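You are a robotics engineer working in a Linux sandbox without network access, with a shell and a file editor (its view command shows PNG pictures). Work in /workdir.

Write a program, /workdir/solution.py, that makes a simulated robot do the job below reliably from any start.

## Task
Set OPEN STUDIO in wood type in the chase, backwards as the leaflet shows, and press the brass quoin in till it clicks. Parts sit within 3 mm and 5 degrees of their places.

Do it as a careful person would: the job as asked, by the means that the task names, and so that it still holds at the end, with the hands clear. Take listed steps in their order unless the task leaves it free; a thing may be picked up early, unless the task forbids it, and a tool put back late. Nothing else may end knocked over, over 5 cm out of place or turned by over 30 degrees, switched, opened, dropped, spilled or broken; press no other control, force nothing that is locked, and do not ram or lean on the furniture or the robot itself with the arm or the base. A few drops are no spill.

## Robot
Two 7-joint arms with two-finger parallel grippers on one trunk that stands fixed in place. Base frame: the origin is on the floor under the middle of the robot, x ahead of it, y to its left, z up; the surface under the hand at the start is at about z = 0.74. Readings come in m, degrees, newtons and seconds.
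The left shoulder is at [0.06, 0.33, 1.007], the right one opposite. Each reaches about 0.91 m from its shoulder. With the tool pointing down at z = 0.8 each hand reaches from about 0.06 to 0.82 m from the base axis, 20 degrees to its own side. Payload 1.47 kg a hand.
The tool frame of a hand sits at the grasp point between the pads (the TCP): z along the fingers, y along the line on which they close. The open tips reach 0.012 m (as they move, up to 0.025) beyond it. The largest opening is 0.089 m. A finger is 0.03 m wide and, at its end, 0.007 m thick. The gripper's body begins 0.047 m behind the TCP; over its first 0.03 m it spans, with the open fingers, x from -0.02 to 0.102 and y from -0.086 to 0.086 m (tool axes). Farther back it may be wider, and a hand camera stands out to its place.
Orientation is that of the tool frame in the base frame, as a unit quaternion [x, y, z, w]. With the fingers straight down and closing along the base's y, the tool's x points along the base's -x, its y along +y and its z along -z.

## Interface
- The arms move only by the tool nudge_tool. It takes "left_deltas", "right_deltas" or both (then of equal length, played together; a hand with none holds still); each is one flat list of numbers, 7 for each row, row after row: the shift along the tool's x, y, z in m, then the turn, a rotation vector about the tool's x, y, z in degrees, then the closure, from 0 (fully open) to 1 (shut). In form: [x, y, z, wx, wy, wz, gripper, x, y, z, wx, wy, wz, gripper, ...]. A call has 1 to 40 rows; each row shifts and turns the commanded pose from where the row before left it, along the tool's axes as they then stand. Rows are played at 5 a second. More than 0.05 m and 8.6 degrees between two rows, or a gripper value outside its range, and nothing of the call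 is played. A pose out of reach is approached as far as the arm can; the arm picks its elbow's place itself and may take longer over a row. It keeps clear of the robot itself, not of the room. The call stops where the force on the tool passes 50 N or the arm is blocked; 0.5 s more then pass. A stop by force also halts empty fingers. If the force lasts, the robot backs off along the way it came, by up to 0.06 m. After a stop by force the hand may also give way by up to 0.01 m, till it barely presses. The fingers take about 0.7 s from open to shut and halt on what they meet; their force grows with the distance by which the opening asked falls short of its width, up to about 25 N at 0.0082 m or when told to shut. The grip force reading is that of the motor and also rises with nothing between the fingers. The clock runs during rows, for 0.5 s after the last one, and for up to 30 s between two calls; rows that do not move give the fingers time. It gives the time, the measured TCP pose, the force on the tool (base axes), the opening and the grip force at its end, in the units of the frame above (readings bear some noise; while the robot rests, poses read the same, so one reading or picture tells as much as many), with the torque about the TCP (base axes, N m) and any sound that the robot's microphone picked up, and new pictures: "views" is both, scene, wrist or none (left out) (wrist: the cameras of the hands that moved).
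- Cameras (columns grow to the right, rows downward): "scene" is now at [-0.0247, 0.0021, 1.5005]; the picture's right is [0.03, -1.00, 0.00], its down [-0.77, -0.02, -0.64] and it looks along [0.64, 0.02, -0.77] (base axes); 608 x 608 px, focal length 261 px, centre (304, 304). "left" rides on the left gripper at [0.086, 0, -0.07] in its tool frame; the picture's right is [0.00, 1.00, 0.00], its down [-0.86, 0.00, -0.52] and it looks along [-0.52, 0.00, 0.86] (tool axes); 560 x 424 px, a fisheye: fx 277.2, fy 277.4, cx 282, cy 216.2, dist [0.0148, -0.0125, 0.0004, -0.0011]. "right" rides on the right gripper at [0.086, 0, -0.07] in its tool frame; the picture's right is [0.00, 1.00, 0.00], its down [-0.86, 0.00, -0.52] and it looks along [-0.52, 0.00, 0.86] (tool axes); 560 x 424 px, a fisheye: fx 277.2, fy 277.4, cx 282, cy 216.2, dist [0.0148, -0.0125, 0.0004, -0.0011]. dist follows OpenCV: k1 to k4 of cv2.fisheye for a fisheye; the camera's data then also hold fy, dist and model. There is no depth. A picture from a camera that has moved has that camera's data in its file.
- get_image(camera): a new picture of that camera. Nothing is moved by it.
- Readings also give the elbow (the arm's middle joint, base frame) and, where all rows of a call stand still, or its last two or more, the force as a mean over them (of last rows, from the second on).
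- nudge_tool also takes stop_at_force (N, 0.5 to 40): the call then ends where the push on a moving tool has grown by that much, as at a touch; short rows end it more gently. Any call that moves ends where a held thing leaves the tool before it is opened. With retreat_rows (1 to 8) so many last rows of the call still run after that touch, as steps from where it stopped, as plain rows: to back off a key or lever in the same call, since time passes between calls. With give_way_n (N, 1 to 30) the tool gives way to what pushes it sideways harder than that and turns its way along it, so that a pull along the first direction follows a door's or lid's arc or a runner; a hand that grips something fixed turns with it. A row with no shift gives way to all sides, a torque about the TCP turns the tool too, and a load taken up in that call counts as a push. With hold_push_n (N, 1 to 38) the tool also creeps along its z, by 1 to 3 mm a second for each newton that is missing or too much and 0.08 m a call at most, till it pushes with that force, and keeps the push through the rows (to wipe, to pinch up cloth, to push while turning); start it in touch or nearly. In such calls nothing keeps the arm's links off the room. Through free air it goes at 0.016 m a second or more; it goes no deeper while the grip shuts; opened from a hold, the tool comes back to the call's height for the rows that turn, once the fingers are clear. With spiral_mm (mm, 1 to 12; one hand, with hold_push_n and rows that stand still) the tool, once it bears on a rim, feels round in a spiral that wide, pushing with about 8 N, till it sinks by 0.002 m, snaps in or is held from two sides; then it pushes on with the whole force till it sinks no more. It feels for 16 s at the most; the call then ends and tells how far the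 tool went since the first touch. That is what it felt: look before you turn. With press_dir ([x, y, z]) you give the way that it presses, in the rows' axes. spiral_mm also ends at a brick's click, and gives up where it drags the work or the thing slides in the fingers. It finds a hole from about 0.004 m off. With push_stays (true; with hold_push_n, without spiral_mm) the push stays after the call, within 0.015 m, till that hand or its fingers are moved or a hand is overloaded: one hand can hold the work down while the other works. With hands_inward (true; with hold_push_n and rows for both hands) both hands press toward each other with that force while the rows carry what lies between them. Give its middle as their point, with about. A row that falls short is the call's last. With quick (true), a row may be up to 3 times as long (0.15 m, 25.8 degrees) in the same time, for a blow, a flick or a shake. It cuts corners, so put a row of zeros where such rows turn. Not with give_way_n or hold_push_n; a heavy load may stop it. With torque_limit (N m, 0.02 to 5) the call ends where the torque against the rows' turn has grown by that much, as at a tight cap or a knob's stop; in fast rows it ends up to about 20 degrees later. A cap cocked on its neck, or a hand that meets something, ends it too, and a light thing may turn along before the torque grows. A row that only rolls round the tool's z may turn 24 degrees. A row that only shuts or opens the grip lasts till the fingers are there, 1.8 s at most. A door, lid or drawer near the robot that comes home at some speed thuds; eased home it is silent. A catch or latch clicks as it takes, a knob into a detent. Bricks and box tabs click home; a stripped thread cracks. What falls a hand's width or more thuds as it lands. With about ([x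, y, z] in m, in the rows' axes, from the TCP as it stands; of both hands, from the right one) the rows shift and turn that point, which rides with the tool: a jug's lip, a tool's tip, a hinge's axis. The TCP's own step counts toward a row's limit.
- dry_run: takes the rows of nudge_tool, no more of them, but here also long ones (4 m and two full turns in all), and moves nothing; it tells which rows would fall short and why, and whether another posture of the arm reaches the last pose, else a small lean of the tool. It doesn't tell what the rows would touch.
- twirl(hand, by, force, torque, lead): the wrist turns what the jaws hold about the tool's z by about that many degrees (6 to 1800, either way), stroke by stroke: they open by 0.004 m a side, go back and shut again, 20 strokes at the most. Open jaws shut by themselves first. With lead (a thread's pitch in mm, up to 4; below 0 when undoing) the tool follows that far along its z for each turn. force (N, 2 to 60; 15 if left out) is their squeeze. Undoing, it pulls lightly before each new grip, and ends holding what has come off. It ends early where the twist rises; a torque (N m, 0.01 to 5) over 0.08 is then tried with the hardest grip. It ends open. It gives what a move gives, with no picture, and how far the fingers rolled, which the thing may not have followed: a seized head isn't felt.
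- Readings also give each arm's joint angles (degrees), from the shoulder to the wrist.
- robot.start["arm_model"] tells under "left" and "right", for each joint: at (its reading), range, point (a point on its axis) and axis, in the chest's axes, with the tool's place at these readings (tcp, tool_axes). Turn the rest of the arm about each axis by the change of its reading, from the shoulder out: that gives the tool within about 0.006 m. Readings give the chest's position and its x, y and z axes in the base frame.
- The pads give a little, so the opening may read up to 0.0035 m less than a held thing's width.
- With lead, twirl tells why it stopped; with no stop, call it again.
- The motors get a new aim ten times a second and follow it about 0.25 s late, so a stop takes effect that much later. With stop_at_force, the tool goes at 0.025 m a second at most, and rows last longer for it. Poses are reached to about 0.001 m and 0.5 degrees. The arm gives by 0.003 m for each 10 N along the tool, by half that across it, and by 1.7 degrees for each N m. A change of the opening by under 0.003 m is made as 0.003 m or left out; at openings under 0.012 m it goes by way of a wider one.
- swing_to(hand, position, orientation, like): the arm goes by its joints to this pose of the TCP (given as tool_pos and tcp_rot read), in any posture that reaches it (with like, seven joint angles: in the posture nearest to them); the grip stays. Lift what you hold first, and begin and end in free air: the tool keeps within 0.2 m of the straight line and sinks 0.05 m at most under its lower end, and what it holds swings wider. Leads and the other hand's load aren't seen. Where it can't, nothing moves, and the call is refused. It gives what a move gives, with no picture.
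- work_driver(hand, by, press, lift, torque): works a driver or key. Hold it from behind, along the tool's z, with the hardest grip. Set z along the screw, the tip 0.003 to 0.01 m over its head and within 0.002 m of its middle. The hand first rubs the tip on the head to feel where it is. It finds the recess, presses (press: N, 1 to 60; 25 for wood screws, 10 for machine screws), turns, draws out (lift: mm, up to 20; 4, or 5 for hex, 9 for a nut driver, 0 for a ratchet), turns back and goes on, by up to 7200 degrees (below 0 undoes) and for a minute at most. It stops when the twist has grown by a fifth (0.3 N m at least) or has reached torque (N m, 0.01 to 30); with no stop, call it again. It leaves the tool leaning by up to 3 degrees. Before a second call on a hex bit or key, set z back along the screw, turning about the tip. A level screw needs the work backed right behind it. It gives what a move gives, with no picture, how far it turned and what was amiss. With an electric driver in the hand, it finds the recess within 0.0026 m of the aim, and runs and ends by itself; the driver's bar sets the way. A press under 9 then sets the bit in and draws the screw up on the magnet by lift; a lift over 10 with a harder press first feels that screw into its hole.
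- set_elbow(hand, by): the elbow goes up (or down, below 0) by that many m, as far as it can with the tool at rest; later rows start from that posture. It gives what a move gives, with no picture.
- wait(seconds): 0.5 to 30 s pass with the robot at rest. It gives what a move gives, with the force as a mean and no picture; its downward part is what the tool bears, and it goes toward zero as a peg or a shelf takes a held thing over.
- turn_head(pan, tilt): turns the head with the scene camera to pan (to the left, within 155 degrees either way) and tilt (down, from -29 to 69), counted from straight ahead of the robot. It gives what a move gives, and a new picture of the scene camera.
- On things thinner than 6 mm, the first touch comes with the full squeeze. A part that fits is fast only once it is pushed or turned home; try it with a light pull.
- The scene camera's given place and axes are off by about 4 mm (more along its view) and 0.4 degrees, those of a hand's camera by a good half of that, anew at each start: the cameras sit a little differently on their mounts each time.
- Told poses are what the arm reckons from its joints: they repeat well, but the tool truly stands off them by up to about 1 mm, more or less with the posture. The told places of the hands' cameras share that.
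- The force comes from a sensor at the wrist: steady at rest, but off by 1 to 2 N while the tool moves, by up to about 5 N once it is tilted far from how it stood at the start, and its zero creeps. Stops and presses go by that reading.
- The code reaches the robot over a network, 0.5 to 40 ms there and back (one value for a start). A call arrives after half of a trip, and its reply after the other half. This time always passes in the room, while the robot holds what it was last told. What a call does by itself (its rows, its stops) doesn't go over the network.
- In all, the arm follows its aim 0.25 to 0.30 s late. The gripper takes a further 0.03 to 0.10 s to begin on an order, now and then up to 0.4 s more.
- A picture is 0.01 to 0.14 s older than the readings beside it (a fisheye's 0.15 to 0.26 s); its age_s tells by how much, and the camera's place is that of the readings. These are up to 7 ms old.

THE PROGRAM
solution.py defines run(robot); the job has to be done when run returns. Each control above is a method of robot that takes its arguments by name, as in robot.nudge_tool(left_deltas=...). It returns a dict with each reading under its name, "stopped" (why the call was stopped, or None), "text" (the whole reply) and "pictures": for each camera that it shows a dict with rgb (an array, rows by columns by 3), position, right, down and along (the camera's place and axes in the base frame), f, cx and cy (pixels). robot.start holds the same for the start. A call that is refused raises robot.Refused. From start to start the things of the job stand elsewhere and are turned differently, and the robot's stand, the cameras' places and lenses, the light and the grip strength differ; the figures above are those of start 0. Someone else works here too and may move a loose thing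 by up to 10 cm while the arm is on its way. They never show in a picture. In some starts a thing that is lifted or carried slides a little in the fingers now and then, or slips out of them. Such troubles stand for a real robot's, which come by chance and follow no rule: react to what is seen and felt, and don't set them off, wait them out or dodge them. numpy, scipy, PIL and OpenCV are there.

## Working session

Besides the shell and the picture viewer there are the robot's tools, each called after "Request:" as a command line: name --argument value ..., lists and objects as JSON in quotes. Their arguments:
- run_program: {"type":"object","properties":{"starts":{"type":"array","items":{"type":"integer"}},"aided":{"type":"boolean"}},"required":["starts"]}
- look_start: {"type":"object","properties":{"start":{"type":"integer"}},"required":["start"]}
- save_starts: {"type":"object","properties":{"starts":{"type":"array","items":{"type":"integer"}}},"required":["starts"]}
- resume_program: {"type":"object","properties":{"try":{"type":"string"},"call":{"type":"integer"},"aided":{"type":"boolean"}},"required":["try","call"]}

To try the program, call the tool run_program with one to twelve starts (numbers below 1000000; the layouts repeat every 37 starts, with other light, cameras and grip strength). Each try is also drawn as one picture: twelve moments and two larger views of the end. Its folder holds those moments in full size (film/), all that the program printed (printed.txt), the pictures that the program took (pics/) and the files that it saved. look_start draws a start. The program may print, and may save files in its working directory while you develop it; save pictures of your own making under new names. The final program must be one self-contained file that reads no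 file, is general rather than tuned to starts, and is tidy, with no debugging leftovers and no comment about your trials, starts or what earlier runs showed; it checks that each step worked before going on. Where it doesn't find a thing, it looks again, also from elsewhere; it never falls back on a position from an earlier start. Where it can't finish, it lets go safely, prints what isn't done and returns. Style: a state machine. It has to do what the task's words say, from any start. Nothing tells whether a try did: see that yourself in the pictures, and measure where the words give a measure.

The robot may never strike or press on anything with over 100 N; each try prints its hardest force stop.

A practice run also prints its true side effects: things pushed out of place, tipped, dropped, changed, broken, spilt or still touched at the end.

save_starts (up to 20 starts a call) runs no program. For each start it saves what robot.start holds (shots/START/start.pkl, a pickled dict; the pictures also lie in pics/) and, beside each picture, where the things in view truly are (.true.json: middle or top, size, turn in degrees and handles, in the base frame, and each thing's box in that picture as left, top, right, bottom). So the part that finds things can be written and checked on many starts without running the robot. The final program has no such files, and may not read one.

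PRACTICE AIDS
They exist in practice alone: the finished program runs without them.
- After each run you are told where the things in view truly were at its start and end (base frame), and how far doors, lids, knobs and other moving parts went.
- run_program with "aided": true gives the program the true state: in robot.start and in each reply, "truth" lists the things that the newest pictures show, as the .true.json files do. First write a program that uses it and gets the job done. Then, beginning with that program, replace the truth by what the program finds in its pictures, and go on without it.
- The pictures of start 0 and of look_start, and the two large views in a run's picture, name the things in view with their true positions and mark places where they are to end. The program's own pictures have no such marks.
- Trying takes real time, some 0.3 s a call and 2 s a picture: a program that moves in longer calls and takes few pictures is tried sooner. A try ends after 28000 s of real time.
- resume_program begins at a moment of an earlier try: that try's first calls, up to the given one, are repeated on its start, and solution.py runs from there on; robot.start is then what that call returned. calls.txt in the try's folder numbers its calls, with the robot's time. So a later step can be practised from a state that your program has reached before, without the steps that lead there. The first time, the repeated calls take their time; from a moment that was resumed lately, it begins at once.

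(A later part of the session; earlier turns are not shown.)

```bash
cd /workdir; cat src/d_*.py; sed -n 1,330p src/e_*.py
```

```text
# ------------------------------------------------------ fitting to pictures

def hidden(points, eye, boxes):
    """Which points lie behind one of the boxes (pose, half size), seen from the eye."""
    covered = np.zeros(len(points), bool)
    for pose, half in boxes:
        start = pose.to_local(eye)
        way = pose.to_local(points) - start + 1e-12
        a, b = (-half - start) / way, (half - start) / way
        enter, leave = np.minimum(a, b).max(1), np.maximum(a, b).min(1)
        covered |= (enter < leave) & (enter < 0.985) & (leave > 0)
    return covered


def measure_edges(shape, pose, picture, reach, boxes=(), masked=True):
    """For the shape's visible edge points: index, offset (px), distinctness and Jacobian."""
    eye = picture.camera.p
    index, local = shape.edges_from(pose.to_local(eye))
    points = pose.to_world(local)
    uv = picture.project(points)
    if masked:
        keep = picture.shows(uv) & ~hidden(points, eye, boxes)
        index, points, uv = index[keep], points[keep], uv[keep]
    if len(index) < 6:
        return None
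    slope = (picture.project(points[:, None] + 1e-4 * np.eye(3)) - uv[:, None]) / 1e-4
    tangent = np.einsum('nk,nkj->nj', shape.tangent[index] @ pose.R.T, slope)
    normal = unit(tangent[:, ::-1] * (-1, 1))
    gain = np.einsum('nkj,nj->nk', slope, normal)
    polarity = np.sign(np.sum(gain * (shape.to_light[index] @ pose.R.T), 1))
    scale = picture.focal[0] / np.linalg.norm(pose.p - eye)
    offset, distinct = picture.nearest_edges(uv, normal, polarity, np.clip(reach * scale, 1.5, 14))
    return index, offset, distinct, np.hstack([gain, np.cross(points - pose.p, gain)])


FREE = (0.02, 0.02, 0.02, 25, 25, 25)
LEVEL = (0.02, 0.02, 1e-5, 0.01, 0.01, 25)


def fit(shape, pose, pictures, freedom=FREE, reaches=(4, 3, 2, 1.5, 1, 1), boxes=(), axes=np.eye(3), masked=True):
    """Pull a pose onto the pictures' edges.

    freedom tells how far it may go along and about the given axes; reaches are
    the search widths of the rounds in mm.
    """
    basis = np.kron(np.eye(2), axes) * np.concatenate([freedom[:3], np.radians(freedom[3:])])
    gone = np.zeros(6)
    for reach in reaches:
        found = [measure_edges(shape, pose, picture, reach * MM, boxes, masked) for picture in pictures]
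        found = [m for m in found if m is not None]
        if not found:
            break
        _, offset, distinct, jacobian = (np.concatenate(column) for column in zip(*found))
        jacobian = jacobian @ basis
        step = np.zeros(6)
        for spread in (2 * reach, reach, max(0.6 * reach, 0.7)):
            weight = distinct ** 2 / (1 + ((offset - jacobian @ step) / spread) ** 2) ** 2
            weighted = jacobian.T * weight
            step = np.linalg.solve(weighted @ jacobian + np.eye(6), weighted @ offset - gone)
        gone += step
        move = basis @ step
        pose = Pose(pose.p + move[:3], Rotation.from_rotvec(move[3:]).as_matrix() @ pose.R)
    return pose


def edge_support(shape, pose, pictures, boxes=(), masked=True):
    """The share of the shape's visible edges that the pictures show, and how many points tell it."""
    found = [measure_edges(shape, pose, picture, 1.2 * MM, boxes, masked) for picture in pictures]
    values = [m[2] * np.exp(-(m[1] / 1.3) ** 2) for m in found if m is not None]
    if not values:
        return 0.0, 0
    values = np.concatenate(values)
    return float(values.mean()), len(values)


def find_mount(shots, mount):
    """The camera's true pose on the hand, from the open fingers in pictures (data, tool pose)."""
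    fingers = open_fingers_shape()
    pictures = [HandPicture(data, Pose((0, 0, 0)), FULL_GAP, mount) for data, _ in shots]
    seen = fit(fingers, Pose((0, 0, 0)), pictures, (0.003, 0.003, 0.003, 0.03, 0.03, 0.03),
               (6, 5, 3, 2, 1, 1), masked=False)
    return seen.inverse() @ mount, edge_support(fingers, seen, pictures, masked=False)[0]




# ------------------------------------------------------ what is on the bench

CHASE_OUTER = np.array([191, 166]) * MM
CHASE_INNER = np.array([159, 134]) * MM
CHASE_FLOOR, CHASE_WALL = 4 * MM, 10 * MM
RIB_SIZE, RIB_PLACE = np.array([6, 17, 4]) * MM, 32 * MM
BOARD_SIZE = np.array([0.8, 0.3, 0.012])
LEAFLET_SIZE, LEAFLET_LEAN = np.array([0.42, 0.30]), 18
RIGHT, AHEAD = np.eye(3)[:2]
BACK_OFF = 3 * MM
SAME_BOTH_WAYS = ('O', 'N', 'S', 'I', 'spacer', 'stick', 'quoin')
FAMILIES = (((DARK, PALE), tuple(LETTER_WIDTHS)), ((RED,), ('spacer', 'stick')), ((BRASS,), ('quoin',)))
FACES_UP = [np.eye(3), turn((0, 1, 0), 90), turn((0, 1, 0), -90),
            turn((1, 0, 0), 90), turn((1, 0, 0), -90), turn((0, 1, 0), 180)]


def slab_shape(size, low, high, spacing):
    shape = Shape((*size, high - low))
    shape.add_box((*-size / 2, low), (*size / 2, high), spacing)
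    return shape


CHASE = slab_shape(CHASE_OUTER, -CHASE_FLOOR, CHASE_WALL - 1.1 * MM, 2 * MM)      # its rim is bevelled
BOARD = slab_shape(BOARD_SIZE[:2], -BOARD_SIZE[2], 0, 5 * MM)


def find_slab(pictures, size, z, hollow=(0, 0)):
    """Where a dark, level rectangle or frame lies in the pictures, and how well it matches."""
    step, rim = 4 * MM, 0.03
    grid = np.stack(np.meshgrid(np.arange(0.1, 1.25, step), np.arange(-0.9, 0.9, step), [z], indexing='ij'), -1)[:, :, 0]
    tone = total = 0
    for picture in pictures:
        uv = picture.project(grid)
        colour = colour_of(sample(picture.rgb.astype(np.float32), uv))
        weight = (picture.shows(uv) + 1e-4) / np.linalg.norm(grid - picture.camera.p, axis=-1) ** 8
        tone += weight * (colour @ (0.5, 1, 1) if size[0] < 0.3 else colour[..., 0])
        total += weight
    best = (-1, None)
    for yaw in range(-120, -59, 3):
        axes = turn(UP, yaw)[:2, :2]
        reach = np.ceil(np.abs(axes) @ (size / 2 + rim) / step).astype(int)
        cells = np.abs(np.stack(np.meshgrid(*[np.arange(-n, n + 1) * step for n in reach], indexing='ij'), -1) @ axes)
        outside = (cells - size / 2).max(-1)
        counts = (outside < rim) & (2 * cells >= hollow).any(-1)
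        match = np.nan_to_num(cv2.matchTemplate((tone / total).astype(np.float32), (outside > 0).astype(np.float32),
                                                cv2.TM_CCOEFF_NORMED, mask=counts.astype(np.float32)), posinf=0)
        peak = np.unravel_index(match.argmax(), match.shape)
        if match[peak] > best[0]:
            best = (match[peak], Pose(grid[tuple(peak + reach)], turn(UP, yaw)))
    return best


def box_distance(points, box):
    """How far points lie outside a box (pose, half size); below 0 inside."""
    beyond = np.abs(box[0].to_local(points)) - box[1]
    return np.linalg.norm(np.maximum(beyond, 0), axis=-1) + np.minimum(beyond.max(-1), 0)


def levelled(R):
    """The nearest axes of which one stands straight up."""
    k = np.abs(R[2]).argmax()
    axis = R[:, k] * np.sign(R[2, k])
    return turn(np.cross(axis, UP), angle_between(axis, UP)) @ R


def slant(R):
    """The angle by which a block is off lying on one of its faces."""
    return np.degrees(np.arccos(min(np.abs(R[2]).max(), 1)))


def colour_evidence(shape, places, axes, pictures, boxes=()):
    """For many poses: the area (mm2) whose colour speaks for the shape less that against, and all its area."""
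    evidence, area, views = np.zeros((3, len(places)))
    points = places[:, None] + shape.spot @ axes.transpose(0, 2, 1)
    for picture in pictures:
        sight = np.einsum('ki,kij->kj', unit(picture.camera.p - places), axes)
        weight = np.maximum(sight @ shape.normal.T, 0) * shape.area
        which, spot = np.nonzero(weight)
        weight, seen = weight[which, spot], points[which, spot]
        u, v = np.clip(np.round(picture.project(seen)), 0, np.array(picture.clear.shape[::-1]) - 1).astype(int).T
        clear = picture.clear[v, u] * ~hidden(seen, picture.camera.p, boxes)
        evidence += np.bincount(which, weight * clear * picture.votes[shape.material[spot], v, u], len(places))
        shown = np.bincount(which, weight * clear, len(places))
        area += shown
        views += shown / np.bincount(which, weight, len(places))
    views = np.maximum(views, 0.7)
    return evidence / views, area / views


class Part:
    """One piece of type or furniture, and where it was last seen."""

    def __init__(self, kind, pose):
        self.kind, self.shape, self.pose = kind, SHAPES[kind], pose
        if kind not in LETTER_WIDTHS and pose.tilt > 90:
            self.pose = Pose(pose.p, pose.R @ turn((1, 0, 0), 180))
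        self.colour = self.edges = self.evidence = 0.0
        self.views = []

    @property
    def box(self):
        return self.pose, self.shape.half

    @property
    def merit(self):
        doubt = dict(quoin=0.7, stick=0.85, spacer=0.95).get(self.kind, 1) if self.pose.tilt > 45 else 1
        return doubt * self.evidence * self.edges ** 2

    @property
    def unreadable(self):
        """Whether it's a letter that doesn't lie face up."""
        return self.kind in LETTER_WIDTHS and self.pose.tilt > 50

    @property
    def confirmed(self):
        return self.colour > 0.25 and self.edges > 0.45 or self.colour > 0.1 and self.edges > 0.65

    @property
    def belied(self):
        return self.colour + 2 * self.edges < 1

    def judge(self, pictures, boxes=()):
        """Note how well pictures bear the pose out."""
        evidence, area = colour_evidence(self.shape, self.pose.p[None], self.pose.R[None], pictures, boxes)
        self.evidence, self.colour = max(evidence[0], 0), evidence[0] / max(area[0], 100)
        self.edges = edge_support(self.shape, self.pose, pictures, boxes)[0]
        self.views = pictures
        return self


def fit_part(kind, pose, pictures, freedom, reaches, boxes=(), axes=np.eye(3)):
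    """Fit and judge a part. A stick's long edges don't tell where it lies along them, so its ends are sought first."""
    shape = SHAPES[kind]
    if kind == 'stick':
        pose = fit(shape, pose, pictures, freedom, reaches[:3], boxes, axes)
        shifts = np.arange(-18, 19) * MM
        places = pose.p + np.outer(shifts, pose.R[:, 0])
        ends, beyond = (colour_evidence(probe, places, np.array([pose.R] * len(shifts)), pictures, boxes)[0]
                        for probe in (STICK_ENDS, BEYOND_STICK))
        pose = Pose(places[np.argmax(ends - 0.5 * beyond - 3 * np.abs(shifts) / MM)], pose.R)
    return Part(kind, fit(shape, pose, pictures, freedom, reaches, boxes, axes)).judge(pictures, boxes)


class Slot:
    """A part's place in the chase when all is pushed up to the far right corner.

    The part is lowered a little off and slid up by feel: along the ways in
    early while its foot is above the wall, along those in late before it's let
    go. Type is let go short of its row, where the fingers have room beside it;
    sticks and quoin are let go in place from the height drop, eased off their
    row first so that it doesn't flick them over.
    """

    def __init__(self, kind, x, y, early, late, short=0.0, drop=0.8 * MM):
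        self.kind, self.early, self.late, self.short, self.drop = kind, early, late, short, drop
        self.ease = 0 if short else 0.7 * MM
        self.place = np.array([x, y, SHAPES[kind].half[2]])
        self.part = None


def forme():
    """The slots in the leaflet's order. Type reads from right to left."""
    slots, y = [], CHASE_INNER[1] / 2
    for row in (('spacer', *'OPEN', 'spacer'), 'STUDIO'):
        x = CHASE_INNER[0] / 2
        for k, kind in enumerate(row):
            half = SHAPES[kind].half
            early, late = ([RIGHT], []) if k == len(row) - 1 else ([], [RIGHT])
            slots.append(Slot(kind, x - half[0], y - half[1], early, late, short=16 * MM))
            x -= 2 * half[0]
        y -= 2 * half[1] + SHAPES['stick'].half[1]
        slots.append(Slot('stick', 0, y, [], [AHEAD], drop=10 * MM))
        y -= SHAPES['stick'].half[1]
    return slots + [Slot('quoin', 0, y - SHAPES['quoin'].half[1], [AHEAD], [], drop=3 * MM)]


class Bench:
    """What is known of the work: chase (middle of its floor), board (middle of its top), leaflet and parts."""

    def __init__(self, chase, board):
        self.chase, self.board = chase, board
        self.leaflet = board @ Pose((0, BOARD_SIZE[1] / 2 + 0.02, -BOARD_SIZE[2]))
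        self.slots, self.loose, self.survey = forme(), [], []
        self.lost_chase = False
        self.random = np.random.default_rng(0)

    @property
    def in_forme(self):
        return [slot.part for slot in self.slots if slot.part]

    @property
    def table_z(self):
        return self.board.p[2] - BOARD_SIZE[2]

    def off_board(self, points):
        return (np.abs(self.board.to_local(points)[..., :2]) - BOARD_SIZE[:2] / 2).max(-1)

    def off_chase(self, points, size=CHASE_OUTER):
        return (np.abs(self.chase.to_local(points)[..., :2]) - size / 2).max(-1)

    def ground_under(self, points):
        ground = np.select([self.off_chase(points, CHASE_INNER + 0.004) < 0, self.off_chase(points) < 0,
                            self.off_board(points) < 0],
                           [self.chase.p[2], self.chase.p[2] + CHASE_WALL, self.board.p[2]], self.table_z)
        for part in self.in_forme:
            over = (np.abs(part.pose.to_local(points)) < part.shape.half + 1 * MM)[..., :2].all(-1)
            ground = np.where(over, part.pose.p[2] + part.shape.half[2], ground)
        return ground

    def chase_boxes(self):
        """Its floor, its walls and the ribs that hold the quoin."""
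        outer, inner = CHASE_OUTER / 2, CHASE_INNER / 2
        wall, z = (outer - inner) / 2, CHASE_WALL / 2
        boxes = [((0, 0, -CHASE_FLOOR / 2), (*outer, CHASE_FLOOR / 2))]
        for s in (-1, 1):
            boxes += [((s * (inner[0] + wall[0]), 0, z), (wall[0], outer[1], z)),
                      ((0, s * (inner[1] + wall[1]), z), (outer[0], wall[1], z)),
                      ((s * RIB_PLACE, RIB_SIZE[1] / 2 - inner[1], RIB_SIZE[2] / 2), RIB_SIZE / 2)]
        return [(self.chase @ Pose(middle), np.array(half)) for middle, half in boxes]

    def way_round(self, start, end):
        """Corners by which a part gets into the chase without passing over what is set."""
        if not self.in_forme or self.off_chase(start) < 0 or self.off_chase(end) > 0:
            return []
        x, y, z = self.chase.to_local(start)
        side = np.copysign(CHASE_INNER[0] / 2 + 0.035, x)
        front = min(slot.place[1] - slot.part.shape.half[1] for slot in self.slots if slot.part) - 0.035
        corners = [(side, y, z)] * int(abs(x) < abs(side)) + [(side, front, z)]
        return list(self.chase.to_world(corners)) if y > front else []

    def board_box(self):
        return self.board @ Pose((0, 0, -BOARD_SIZE[2] / 2)), BOARD_SIZE / 2

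    def leaflet_box(self):
        half = np.array([LEAFLET_SIZE[0] / 2 + 0.04, 0.05, LEAFLET_SIZE[1] / 2])
        return self.leaflet @ Pose((0, 0, 0), turn((1, 0, 0), -LEAFLET_LEAN)) @ Pose((0, *half[1:])), half

    def clashes(self, shape, places, axes, but=None):
        """For many poses of a part, whether it would reach well into one that is set."""
        boxes = [part.box for part in self.in_forme if part is not but]
        return clearance(places, axes, (np.zeros((1, 3)), shape.half[None]), boxes) < -3 * MM

    def boxes_near(self, point, but=None, within=0.07):
        """The things that may hide what lies at a point."""
        boxes = [part.box for part in self.loose + self.in_forme if part is not but]
        return [box for box in boxes + self.chase_boxes() + [self.board_box()] if box_distance(point, box) < within]

    # ---- the fixed things

    def read_colours(self, picture):
        """Give a picture its votes for each material, with the board and the table as the standard."""
        uv = np.stack(np.meshgrid(*[np.arange(0, n, 6) for n in picture.clear.shape[::-1]]), -1).reshape(-1, 2)
        points = picture.on_level(uv, self.board.p[2])
        off = self.off_board(points)
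        plain = (picture.shows(uv) & (self.off_chase(points) > 0.025) & (np.abs(off) > 0.015) & (off < 0.15)
                 & (self.board.to_local(points)[:, 1] < BOARD_SIZE[1] / 2))
        values = colour_of(sample(picture.smooth, uv)) - np.outer(off > 0, TABLE_COLOUR)
        picture.take_standard(np.median(values[plain] if plain.sum() > 30 else values, axis=0))

    def measure_fixed_things(self, pictures):
        """Fit chase, board and leaflet; tells whether the first two were seen."""
        match, chase = find_slab(pictures, CHASE_OUTER, self.chase.p[2] + 6 * MM, CHASE_INNER * bool(self.in_forme))
        boxes, freedom = [part.box for part in self.in_forme], (0.03, 0.03, 0.002, 0.01, 0.01, 5)
        chase = fit(CHASE, chase.shifted(-6 * MM * UP), pictures, freedom, (6, 5, 4, 3, 2, 1.5), boxes)
        # Two cameras never quite agree, which would show as a false height: each tells it by itself.
        z = np.mean([fit(CHASE, chase, list(own), freedom, boxes=boxes).p[2]
                     for _, own in itertools.groupby(pictures, lambda picture: picture.mount)])
        chase = fit(CHASE, Pose((*chase.p[:2], z), chase.R), pictures, LEVEL, (2, 1.5, 1, 1), boxes)
        board = self.board if self.survey else self.board.shifted(chase.p - self.chase.p)
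        board = fit(BOARD, Pose((*board.p[:2], chase.p[2] - CHASE_FLOOR), board.R), pictures, LEVEL,
                    (15, 12, 8, 5, 3, 2, 1.5, 1, 1))
        dbg('fixed', match, chase.p * 1000, chase.yaw, board.p * 1000, edge_support(CHASE, chase, pictures)[0], edge_support(BOARD, board, pictures)[0])
        if match < 0.6 or min(edge_support(CHASE, chase, pictures)[0], edge_support(BOARD, board, pictures)[0]) < 0.3:
            return False
        self.move_chase(chase)
        self.board, self.survey, self.lost_chase = board, pictures, False
        for picture in pictures:
            self.read_colours(picture)
        self.measure_leaflet(pictures)
        return True

    def measure_leaflet(self, pictures):
        """Find the leaflet's foot: where white paper begins behind the board, on the left and on the right."""
        depths = BOARD_SIZE[1] / 2 + np.arange(0.012, 0.15, 0.002)
        feet = []
        for side in (-1, 1):
            grid = np.stack(np.meshgrid(side * np.linspace(0.03, 0.17, 30), depths, [-BOARD_SIZE[2]]), -1)[:, :, 0]
            points = self.board.to_world(grid)
            white, seen = np.zeros((2, len(depths)))
            for picture in pictures:
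                uv = picture.project(points)
                shown = picture.shows(uv) & (np.linalg.norm(points - picture.camera.p, axis=-1) < 0.36)
                white += np.sum(shown & (sample(picture.warmth, uv) < -0.4), 1)
                seen += shown.sum(1)
            feet.append(depths[np.argmax(white > 0.4 * seen + 2)])
        yaw = np.clip(np.degrees((feet[1] - feet[0]) / 0.2), -3, 3)
        self.leaflet = self.board @ Pose((0, min(np.mean(feet), min(feet) + 0.005), -BOARD_SIZE[2]), turn(UP, yaw))

    def is_bare(self, spot, radius):
        """Whether the last survey showed bare table or board all round a spot."""
        points = spot + radius * np.vstack([turn(UP, np.arange(0, 360, 20)) @ (r, 0, 0) for r in (0.35, 0.7, 1)])
        best = np.zeros(len(points))
        for picture in self.survey:
            if np.linalg.norm(picture.camera.p - spot) < 0.42:
                uv = picture.project(points)
                best = np.maximum(best, picture.shows(uv) * sample(picture.bare, uv))
        return np.mean(best > 0.5) > 0.93

    # ---- the loose parts

    def views_of(self, shape, pose, pictures, least=0.45):
        """The pictures that show a part best, the best first."""
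        points = pose.to_world(shape.edge[::7])
        share = np.array([picture.shows(picture.project(points)).mean() for picture in pictures])
        distance = np.array([np.linalg.norm(picture.camera.p - pose.p) for picture in pictures])
        order = np.argsort(distance / (share + 0.01))
        return [pictures[k] for k in order[:4] if share[k] > least and distance[k] < 0.42]

    def laid_flat(self, shape, pose, eye):
        """The pose moved along the line of sight till it lies flat on the ground."""
        R = levelled(pose.R)
        z = self.ground_under(pose.p) + np.abs(R[2]) @ shape.half
        return Pose(eye + (pose.p - eye) * (z - eye[2]) / (pose.p[2] - eye[2]), R)

    def plausibility(self, part):
        """A factor for a slanting pose: the part needs a step or another part to lean on, and can't lie in the ground."""
        points = part.pose.to_world(part.shape.edge)
        ground = self.ground_under(points)
```

```bash
cd /workdir; sed -n 331,600p src/e_*.py
```

```text
        if np.sort(points[:, 2] - ground)[len(points) // 10] < -7 * MM:
            return 0.2
        leans = any(box_distance(points, other.box).min() < 3 * MM for other in self.loose + self.in_forme
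                    if np.linalg.norm(other.pose.p - part.pose.p) > 0.012)
        return 0.9 if leans or np.ptp(ground) > 3 * MM and abs(np.min(points[:, 2] - ground)) < 5 * MM else 0.6

    def settle(self, kind, pose, pictures, boxes, reaches=(3, 2, 1.5, 1, 1)):
        """The part that the pictures show near a pose: lying flat, unless they clearly say otherwise."""
        shape = SHAPES[kind]
        free = fit_part(kind, pose, pictures, FREE, reaches, boxes)
        free.evidence *= self.plausibility(free)
        flats = [self.laid_flat(shape, start, pictures[0].camera.p) for start in (free.pose, pose)]
        if np.linalg.norm(flats[0].p - flats[1].p) < 1.5 * MM:
            del flats[1]
        flat = max((fit_part(kind, start, pictures, LEVEL, reaches[1:], boxes) for start in flats), key=lambda part: part.merit)
        near = slant(free.pose.R) < 2.5 and np.linalg.norm(free.pose.p - flat.pose.p) < 2.5 * MM
        return flat if flat.merit > (0.7 if near else 1) * free.merit else free

    def unexplained_patches(self, picture, materials, within):
        """Patches of a picture in a part's colours where no known thing is: (rank, pixel) for each."""
        mask = ((picture.shares[list(materials)].sum(0) > 0.55) * picture.clear).astype(np.uint8)
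        if PALE in materials:
            mask = cv2.morphologyEx(mask, cv2.MORPH_CLOSE, np.ones((3, 3), np.uint8))
        known = [part.box for part in self.loose + self.in_forme]
        if DARK in materials:
            iron = self.hull_mask(picture, [(self.chase, np.append(CHASE_OUTER / 2, CHASE_WALL))])
            mask[(iron > 0) & (picture.shares[PALE] < 0.4)] = 0
        mask[self.hull_mask(picture, known) > 0] = 0
        count, labels, stats, middles = cv2.connectedComponentsWithStats(
            cv2.morphologyEx(mask, cv2.MORPH_OPEN, np.ones((3, 3), np.uint8)))
        cut = set(np.unique(labels[cv2.erode(picture.clear, np.ones((5, 5))) == 0]))
        patches = []
        for k in range(1, count):
            place = picture.on_level(middles[k], self.board.p[2] + 0.01)
            distance = np.linalg.norm(place - picture.camera.p)
            area = stats[k, cv2.CC_STAT_AREA] * (distance / MM / picture.focal[0]) ** 2
            if (distance > within or not 200 < area < 9000 or self.off_board(place) > 0.2
                    or self.board.to_local(place)[1] > BOARD_SIZE[1] / 2 + 0.1
                    or hidden(place[None], picture.camera.p, [self.leaflet_box()])[0]
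                    or picture.shares[materials[-1]][labels == k].mean() < 0.2):
                continue
            patches.append((distance + 0.2 * (k in cut), middles[k]))
        return patches

    @staticmethod
    def hull_mask(picture, boxes):
        mask = np.zeros(picture.clear.shape, np.uint8)
        for pose, half in boxes:
            corners = CORNERS * (half + 2 * MM)
            outline = np.vstack([np.linspace(a, b, 5) for a, b in itertools.combinations(corners, 2)])
            cv2.fillConvexPoly(mask, cv2.convexHull(np.round(picture.project(pose.to_world(outline))).astype(np.int32)), 1)
        return mask

    def likely_axes(self, kind, place, fallen):
        """Ways a part may lie at a place: on any face, or tipped over an edge of the board; if fallen, over anything."""
        faces = FACES_UP if kind in LETTER_WIDTHS else FACES_UP[:2] + FACES_UP[3:4] * (kind != 'stick')
        yaws = turn(UP, np.arange(0, 360 if kind in LETTER_WIDTHS else 180, 4 if kind == 'stick' else 10))
        flat = np.concatenate([yaws @ face for face in faces])
        local, axes = self.board.to_local(place), [flat]
        for k, side in itertools.product((0, 1), (-1, 1)):
            if fallen or abs(side * local[k] - BOARD_SIZE[k] / 2) < 0.04:
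                hinge = np.cross(UP, side * self.board.R[:, k])
                axes += [turn(hinge, tip) @ (flat if fallen else yaws) for tip in ((7,) if kind == 'stick' else (16, 30))]
        return np.concatenate(axes)

    def identify(self, picture, pixel, kinds, pictures, fallen):
        """The part that best explains a patch of a picture, if any does."""
        place = picture.on_level(pixel, self.board.p[2] + 0.008)
        boxes = self.boxes_near(place, within=0.04)
        views = [picture] + [view for view in self.views_of(SHAPES['O'], Pose(place), pictures) if view is not picture][:2]
        guesses = []
        for kind in kinds:
            shape, axes = SHAPES[kind], self.likely_axes(kind, place, fallen)
            above = np.abs(axes[:, 2]) @ shape.half
            for ground in set(np.round(self.ground_under(place + 0.014 * CORNERS), 4)):
                places = picture.on_level(pixel, (ground + above)[:, None])
                evidence = colour_evidence(shape, places, axes, views[:1])[0]
                guesses += [(evidence[k], kind, Pose(places[k], axes[k])) for k in self.distinct_best(evidence, axes)]
        guesses = sorted(guesses, key=lambda guess: -guess[0])[:28 if fallen else 14]
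        guesses = [self.climb(kind, pose, views) for _, kind, pose in guesses]
        guesses = sorted(guesses, key=lambda guess: -guess[0])[:10 if fallen else 6]
        parts = []
        for evidence, kind, pose in guesses:
            views = self.views_of(SHAPES[kind], pose, pictures)
            if views and evidence > max(100, 0.6 * guesses[0][0]):
                parts.append(self.settle(kind, pose, views, boxes))
        if not parts:
            return None
        part = self.best_reading(max(parts, key=lambda part: part.merit), boxes)
        return part if part.confirmed else None

    def best_reading(self, part, boxes):
        """The part, or what else might lie in its place: another letter, or the block on another face."""
        pose, views = part.pose, part.views
        if part.kind in LETTER_WIDTHS:
            unseen = collections.Counter('OPENSTUDIO') - collections.Counter(
                other.kind for other in self.loose + self.in_forme if not other.unreadable)
            others = [Part(kind, pose @ Pose((0, 0, 0), turn(AHEAD, roll) @ turn(UP, yaw)))
                      for kind in LETTER_WIDTHS for roll in (0, 90, 180, 270)
                      for yaw in (0, 180)[:1 if kind in SAME_BOTH_WAYS else 2]]
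            others = [other for other in others if not other.unreadable or other.kind in unseen
                      and (part.unreadable or part.edges < 0.7)]
            for other in others:
                if slant(pose.R) < 1:
                    other.pose = self.laid_flat(other.shape, other.pose, other.pose.p + UP)
            others = sorted(others, key=lambda other: -other.judge(views, boxes).merit)[:4 + 4 * part.unreadable]
            bonus = 1 if not part.unreadable else 1.1 if part.kind in unseen else 0.7
        else:
            long_axis = np.eye(3)[part.shape.half.argmax()]
            others, bonus = [Part(part.kind, pose @ Pose((0, 0, 0), turn(long_axis, 90)))], 1
        rivals = [self.settle(other.kind, other.pose, views, boxes) for other in others]
        rival = max(rivals, key=lambda other: other.merit, default=part)
        return rival if rival.merit > bonus * part.merit else part

    @staticmethod
    def distinct_best(evidence, axes, count=3):
        chosen = []
        for k in np.argsort(-evidence)[:60]:
            if len(chosen) < count and all(np.sum(axes[k] * axes[j]) < 2.5 for j in chosen):
                chosen.append(k)
        return chosen

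    def climb(self, kind, pose, pictures):
        """Improve a rough pose by its colours, in a random search that narrows."""
        shape, place, axes = SHAPES[kind], pose.p, pose.R
        spin = np.radians(6) * min(1, 0.03 / shape.half.max())
        for width in (1.3, 1.1, 0.9, 0.7, 0.5, 0.3):
            steps = self.random.normal(size=(40, 6)) * width * (self.random.random((40, 6)) < 0.6)
            steps[0] = 0
            places = place + (steps[:, :3] * (1.5 * MM + 0.1 * shape.half)) @ axes.T * (1, 1, 0.6)
            turned = Rotation.from_rotvec(steps[:, 3:] * spin * (0.5, 0.5, 1)).as_matrix() @ axes
            evidence = colour_evidence(shape, places, turned, pictures)[0]
            best = evidence.argmax()
            place, axes = places[best], turned[best]
        return evidence[best], kind, Pose(place, axes)

    def discover(self, pictures, within=0.4, fallen=False):
        """Add the unknown parts that lie within a range of the cameras; if fallen, search harder for odd poses."""
        known = len(self.loose)
        for materials, kinds in FAMILIES:
            tried = []
            while True:
                patches = [(rank, k, pixel) for k, picture in enumerate(pictures)
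                           for rank, pixel in self.unexplained_patches(picture, materials, within)
                           if not any(j == k and np.linalg.norm(pixel - old) < 4 for j, old in tried)]
                for _, k, pixel in sorted(patches, key=lambda patch: patch[0]):
                    tried.append((k, pixel))
                    part = self.identify(pictures[k], pixel, kinds, pictures, False)
                    if fallen and (part is None or part.edges < 0.7):
                        parts = [part, self.identify(pictures[k], pixel, kinds, pictures, True)]
                        part = max(filter(None, parts), key=lambda part: part.merit, default=None)
                    if (part and all(box_distance(part.pose.p, other.box) > 0 for other in self.loose)
                            and not self.clashes(part.shape, *stacked([part.pose]))[0]):
                        self.loose.append(part)
                        break
                else:
                    break
        self.loose[known:] = [self.best_reading(part, self.boxes_near(part.pose.p, but=part)) if part.unreadable else part
                              for part in self.loose[known:]]

    def forget_missing(self, pictures):
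        """Drop the loose parts that new pictures should show and don't."""
        for part in list(self.loose):
            views = [view for view in self.views_of(part.shape, part.pose, pictures, least=0.7)
                     if np.linalg.norm(view.camera.p - part.pose.p) < 0.26]
            boxes = self.boxes_near(part.pose.p, but=part)
            if views and Part(part.kind, part.pose).judge(views, boxes).colour < -0.1:
                self.loose.remove(part)

    def look_closer(self, part, picture):
        """Measure a loose part anew in a close picture. Gives the part as now known, or None if it's gone."""
        self.loose.remove(part)
        boxes = self.boxes_near(part.pose.p)
        seen = self.settle(part.kind, part.pose, [picture], boxes)
        if max(seen.pose.tilt, part.pose.tilt) > 1 and np.linalg.norm(seen.pose.p - part.pose.p) < 6 * MM:
            together = self.settle(part.kind, part.pose, [picture] + part.views[:3], boxes)
            if Part(together.kind, together.pose).judge([picture], boxes).edges > 0.8 * seen.edges:
                seen = together
        seen = self.best_reading(seen, boxes)
        if not seen.confirmed or seen.colour + seen.edges < 0.9:
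            return None
        self.loose.append(seen)
        return seen

    # ---- the forme

    def find_seated(self, slot, pictures):
        """A slot's part as the pictures show it on the chase's floor, near where it was."""
        shape, was = slot.part.shape, self.chase.inverse() @ slot.part.pose
        was.p[2] = shape.half[2]
        boxes = self.boxes_near(slot.part.pose.p, but=slot.part, within=0.1)
        steps = np.array(list(itertools.product(np.arange(-8, 7, 2) * MM, np.arange(-14, 7, 2) * MM, (-6, -3, 0, 3, 6))))
        steps[:, 2] *= min(1, 0.03 / shape.half[0])
        places, axes = was.p + steps * (1, 1, 0), turn(UP, steps[:, 2]) @ was.R
        inside = (np.abs(places) + np.abs(axes) @ shape.half)[:, :2] < CHASE_INNER / 2 + 2 * MM
        places, axes = self.chase.to_world(places), self.chase.R @ axes
        possible = inside.all(1) & ~self.clashes(shape, places, axes, but=slot.part)
        evidence = colour_evidence(shape, places, axes, pictures, boxes)[0] - 1e4 * ~possible
        starts = [self.chase @ was] + [Pose(places[k], axes[k]) for k in np.argsort(-evidence)[:2]]
        freedom = (0.4 * MM if slot.kind == 'stick' else 2 * MM, 2 * MM, 1e-5, 0.01, 0.01, 3)
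        parts = [fit_part(slot.kind, start, pictures, freedom, (1.5, 1.5, 1, 1), boxes, self.chase.R) for start in starts]
        parts[0].evidence *= 1.1
        return max(parts, key=lambda part: part.merit)

    def stands_at(self, slot, part, short=3 * MM, skew=4):
        """Whether a part stands in a slot, or no more than so far short of it and so many degrees askew."""
        local = self.chase.inverse() @ part.pose
        x, y, z = local.p - slot.place
        period = 180 if slot.kind in SAME_BOTH_WAYS else 360
        return (part.kind == slot.kind and part.pose.tilt < 6 and abs(x) < 5 * MM and -short < y < 3 * MM
                and abs(z) < 3 * MM and abs((local.yaw + period / 2) % period - period / 2) < skew)

    def review_forme(self, pictures):
        """Measure the set parts anew. Gives the slots whose parts are in doubt."""
        doubts = []
        for slot in self.slots:
            if slot.part:
                views = self.views_of(slot.part.shape, slot.part.pose, pictures)
                part = self.find_seated(slot, views) if views else slot.part
                local = self.chase.inverse() @ part.pose
                dbg('  forme', slot.kind, (local.p - slot.place)[:2] * 1000, (local.yaw + 90) % 180 - 90, part.colour, part.edges, show=not part.confirmed)
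                if part.belied:
                    doubts.append(slot)
                elif part.confirmed or not slot.part.confirmed:
                    slot.part = part
        return doubts

    def follow_chase(self, pictures, boxes=()):
        """Measure the chase anew, since it may slide; what is set in it goes along. Tells whether it was seen."""
        boxes = [part.box for part in self.in_forme + self.loose] + list(boxes)
        for reaches in ((2.5, 1.5, 1, 1), (10, 7, 5, 3, 2, 1, 1)):
            chase = fit(CHASE, self.chase, pictures, (0.005, 0.005, 1e-5, 0.01, 0.01, 2), reaches, boxes)
            support, count = edge_support(CHASE, chase, pictures, boxes)
            dbg('  follow', support, count)
            if support > 0.5 and count > 60:
                self.move_chase(chase)
                return True
        return False

    def move_chase(self, chase):
        for part in self.in_forme:
            part.pose = chase @ self.chase.inverse() @ part.pose
        self.chase = chase


def find_in_hand(kind, expected, picture):
    """The held part: as it was taken, unless the picture clearly shows that it slid down or turned between the pads."""
    shape, across = SHAPES[kind], picture.tool.R[:, 1]
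    axes = np.column_stack([unit(np.cross(across, UP)), across, UP])

    def fitted(start, freedom):
        return fit_part(kind, start, [picture], freedom, (2.5, 2, 1.5, 1, 0.7), axes=axes)

    still = fitted(expected, (1.5 * MM, 0.3 * MM, 0.15 * MM, 1, 1, 1))
    slides = np.array(list(itertools.product(np.arange(-9, 10, 3) * MM, np.arange(0, -13, -3) * MM, range(-32, 33, 8))))
    slides[:, 2] *= min(1, 0.03 / shape.half.max())
    places = expected.p + slides[:, :2] @ axes[:, ::2].T
    turned = turn(axes[:, 1], slides[:, 2]) @ expected.R
    evidence = colour_evidence(shape, places, turned, [picture])[0]
    slid = [fitted(start, (3 * MM, 0.3 * MM, 0.01, 1, 20, 1))
            for start in [expected] + [Pose(places[k], turned[k]) for k in np.argsort(-evidence)[:3]]]
    slid = [part for part in slid if part.merit > 1.2 * still.merit and part.edges > still.edges + 0.06
            and part.pose.p[2] < expected.p[2] + 2 * MM]
    return max(slid + [still], key=lambda part: part.merit)
```

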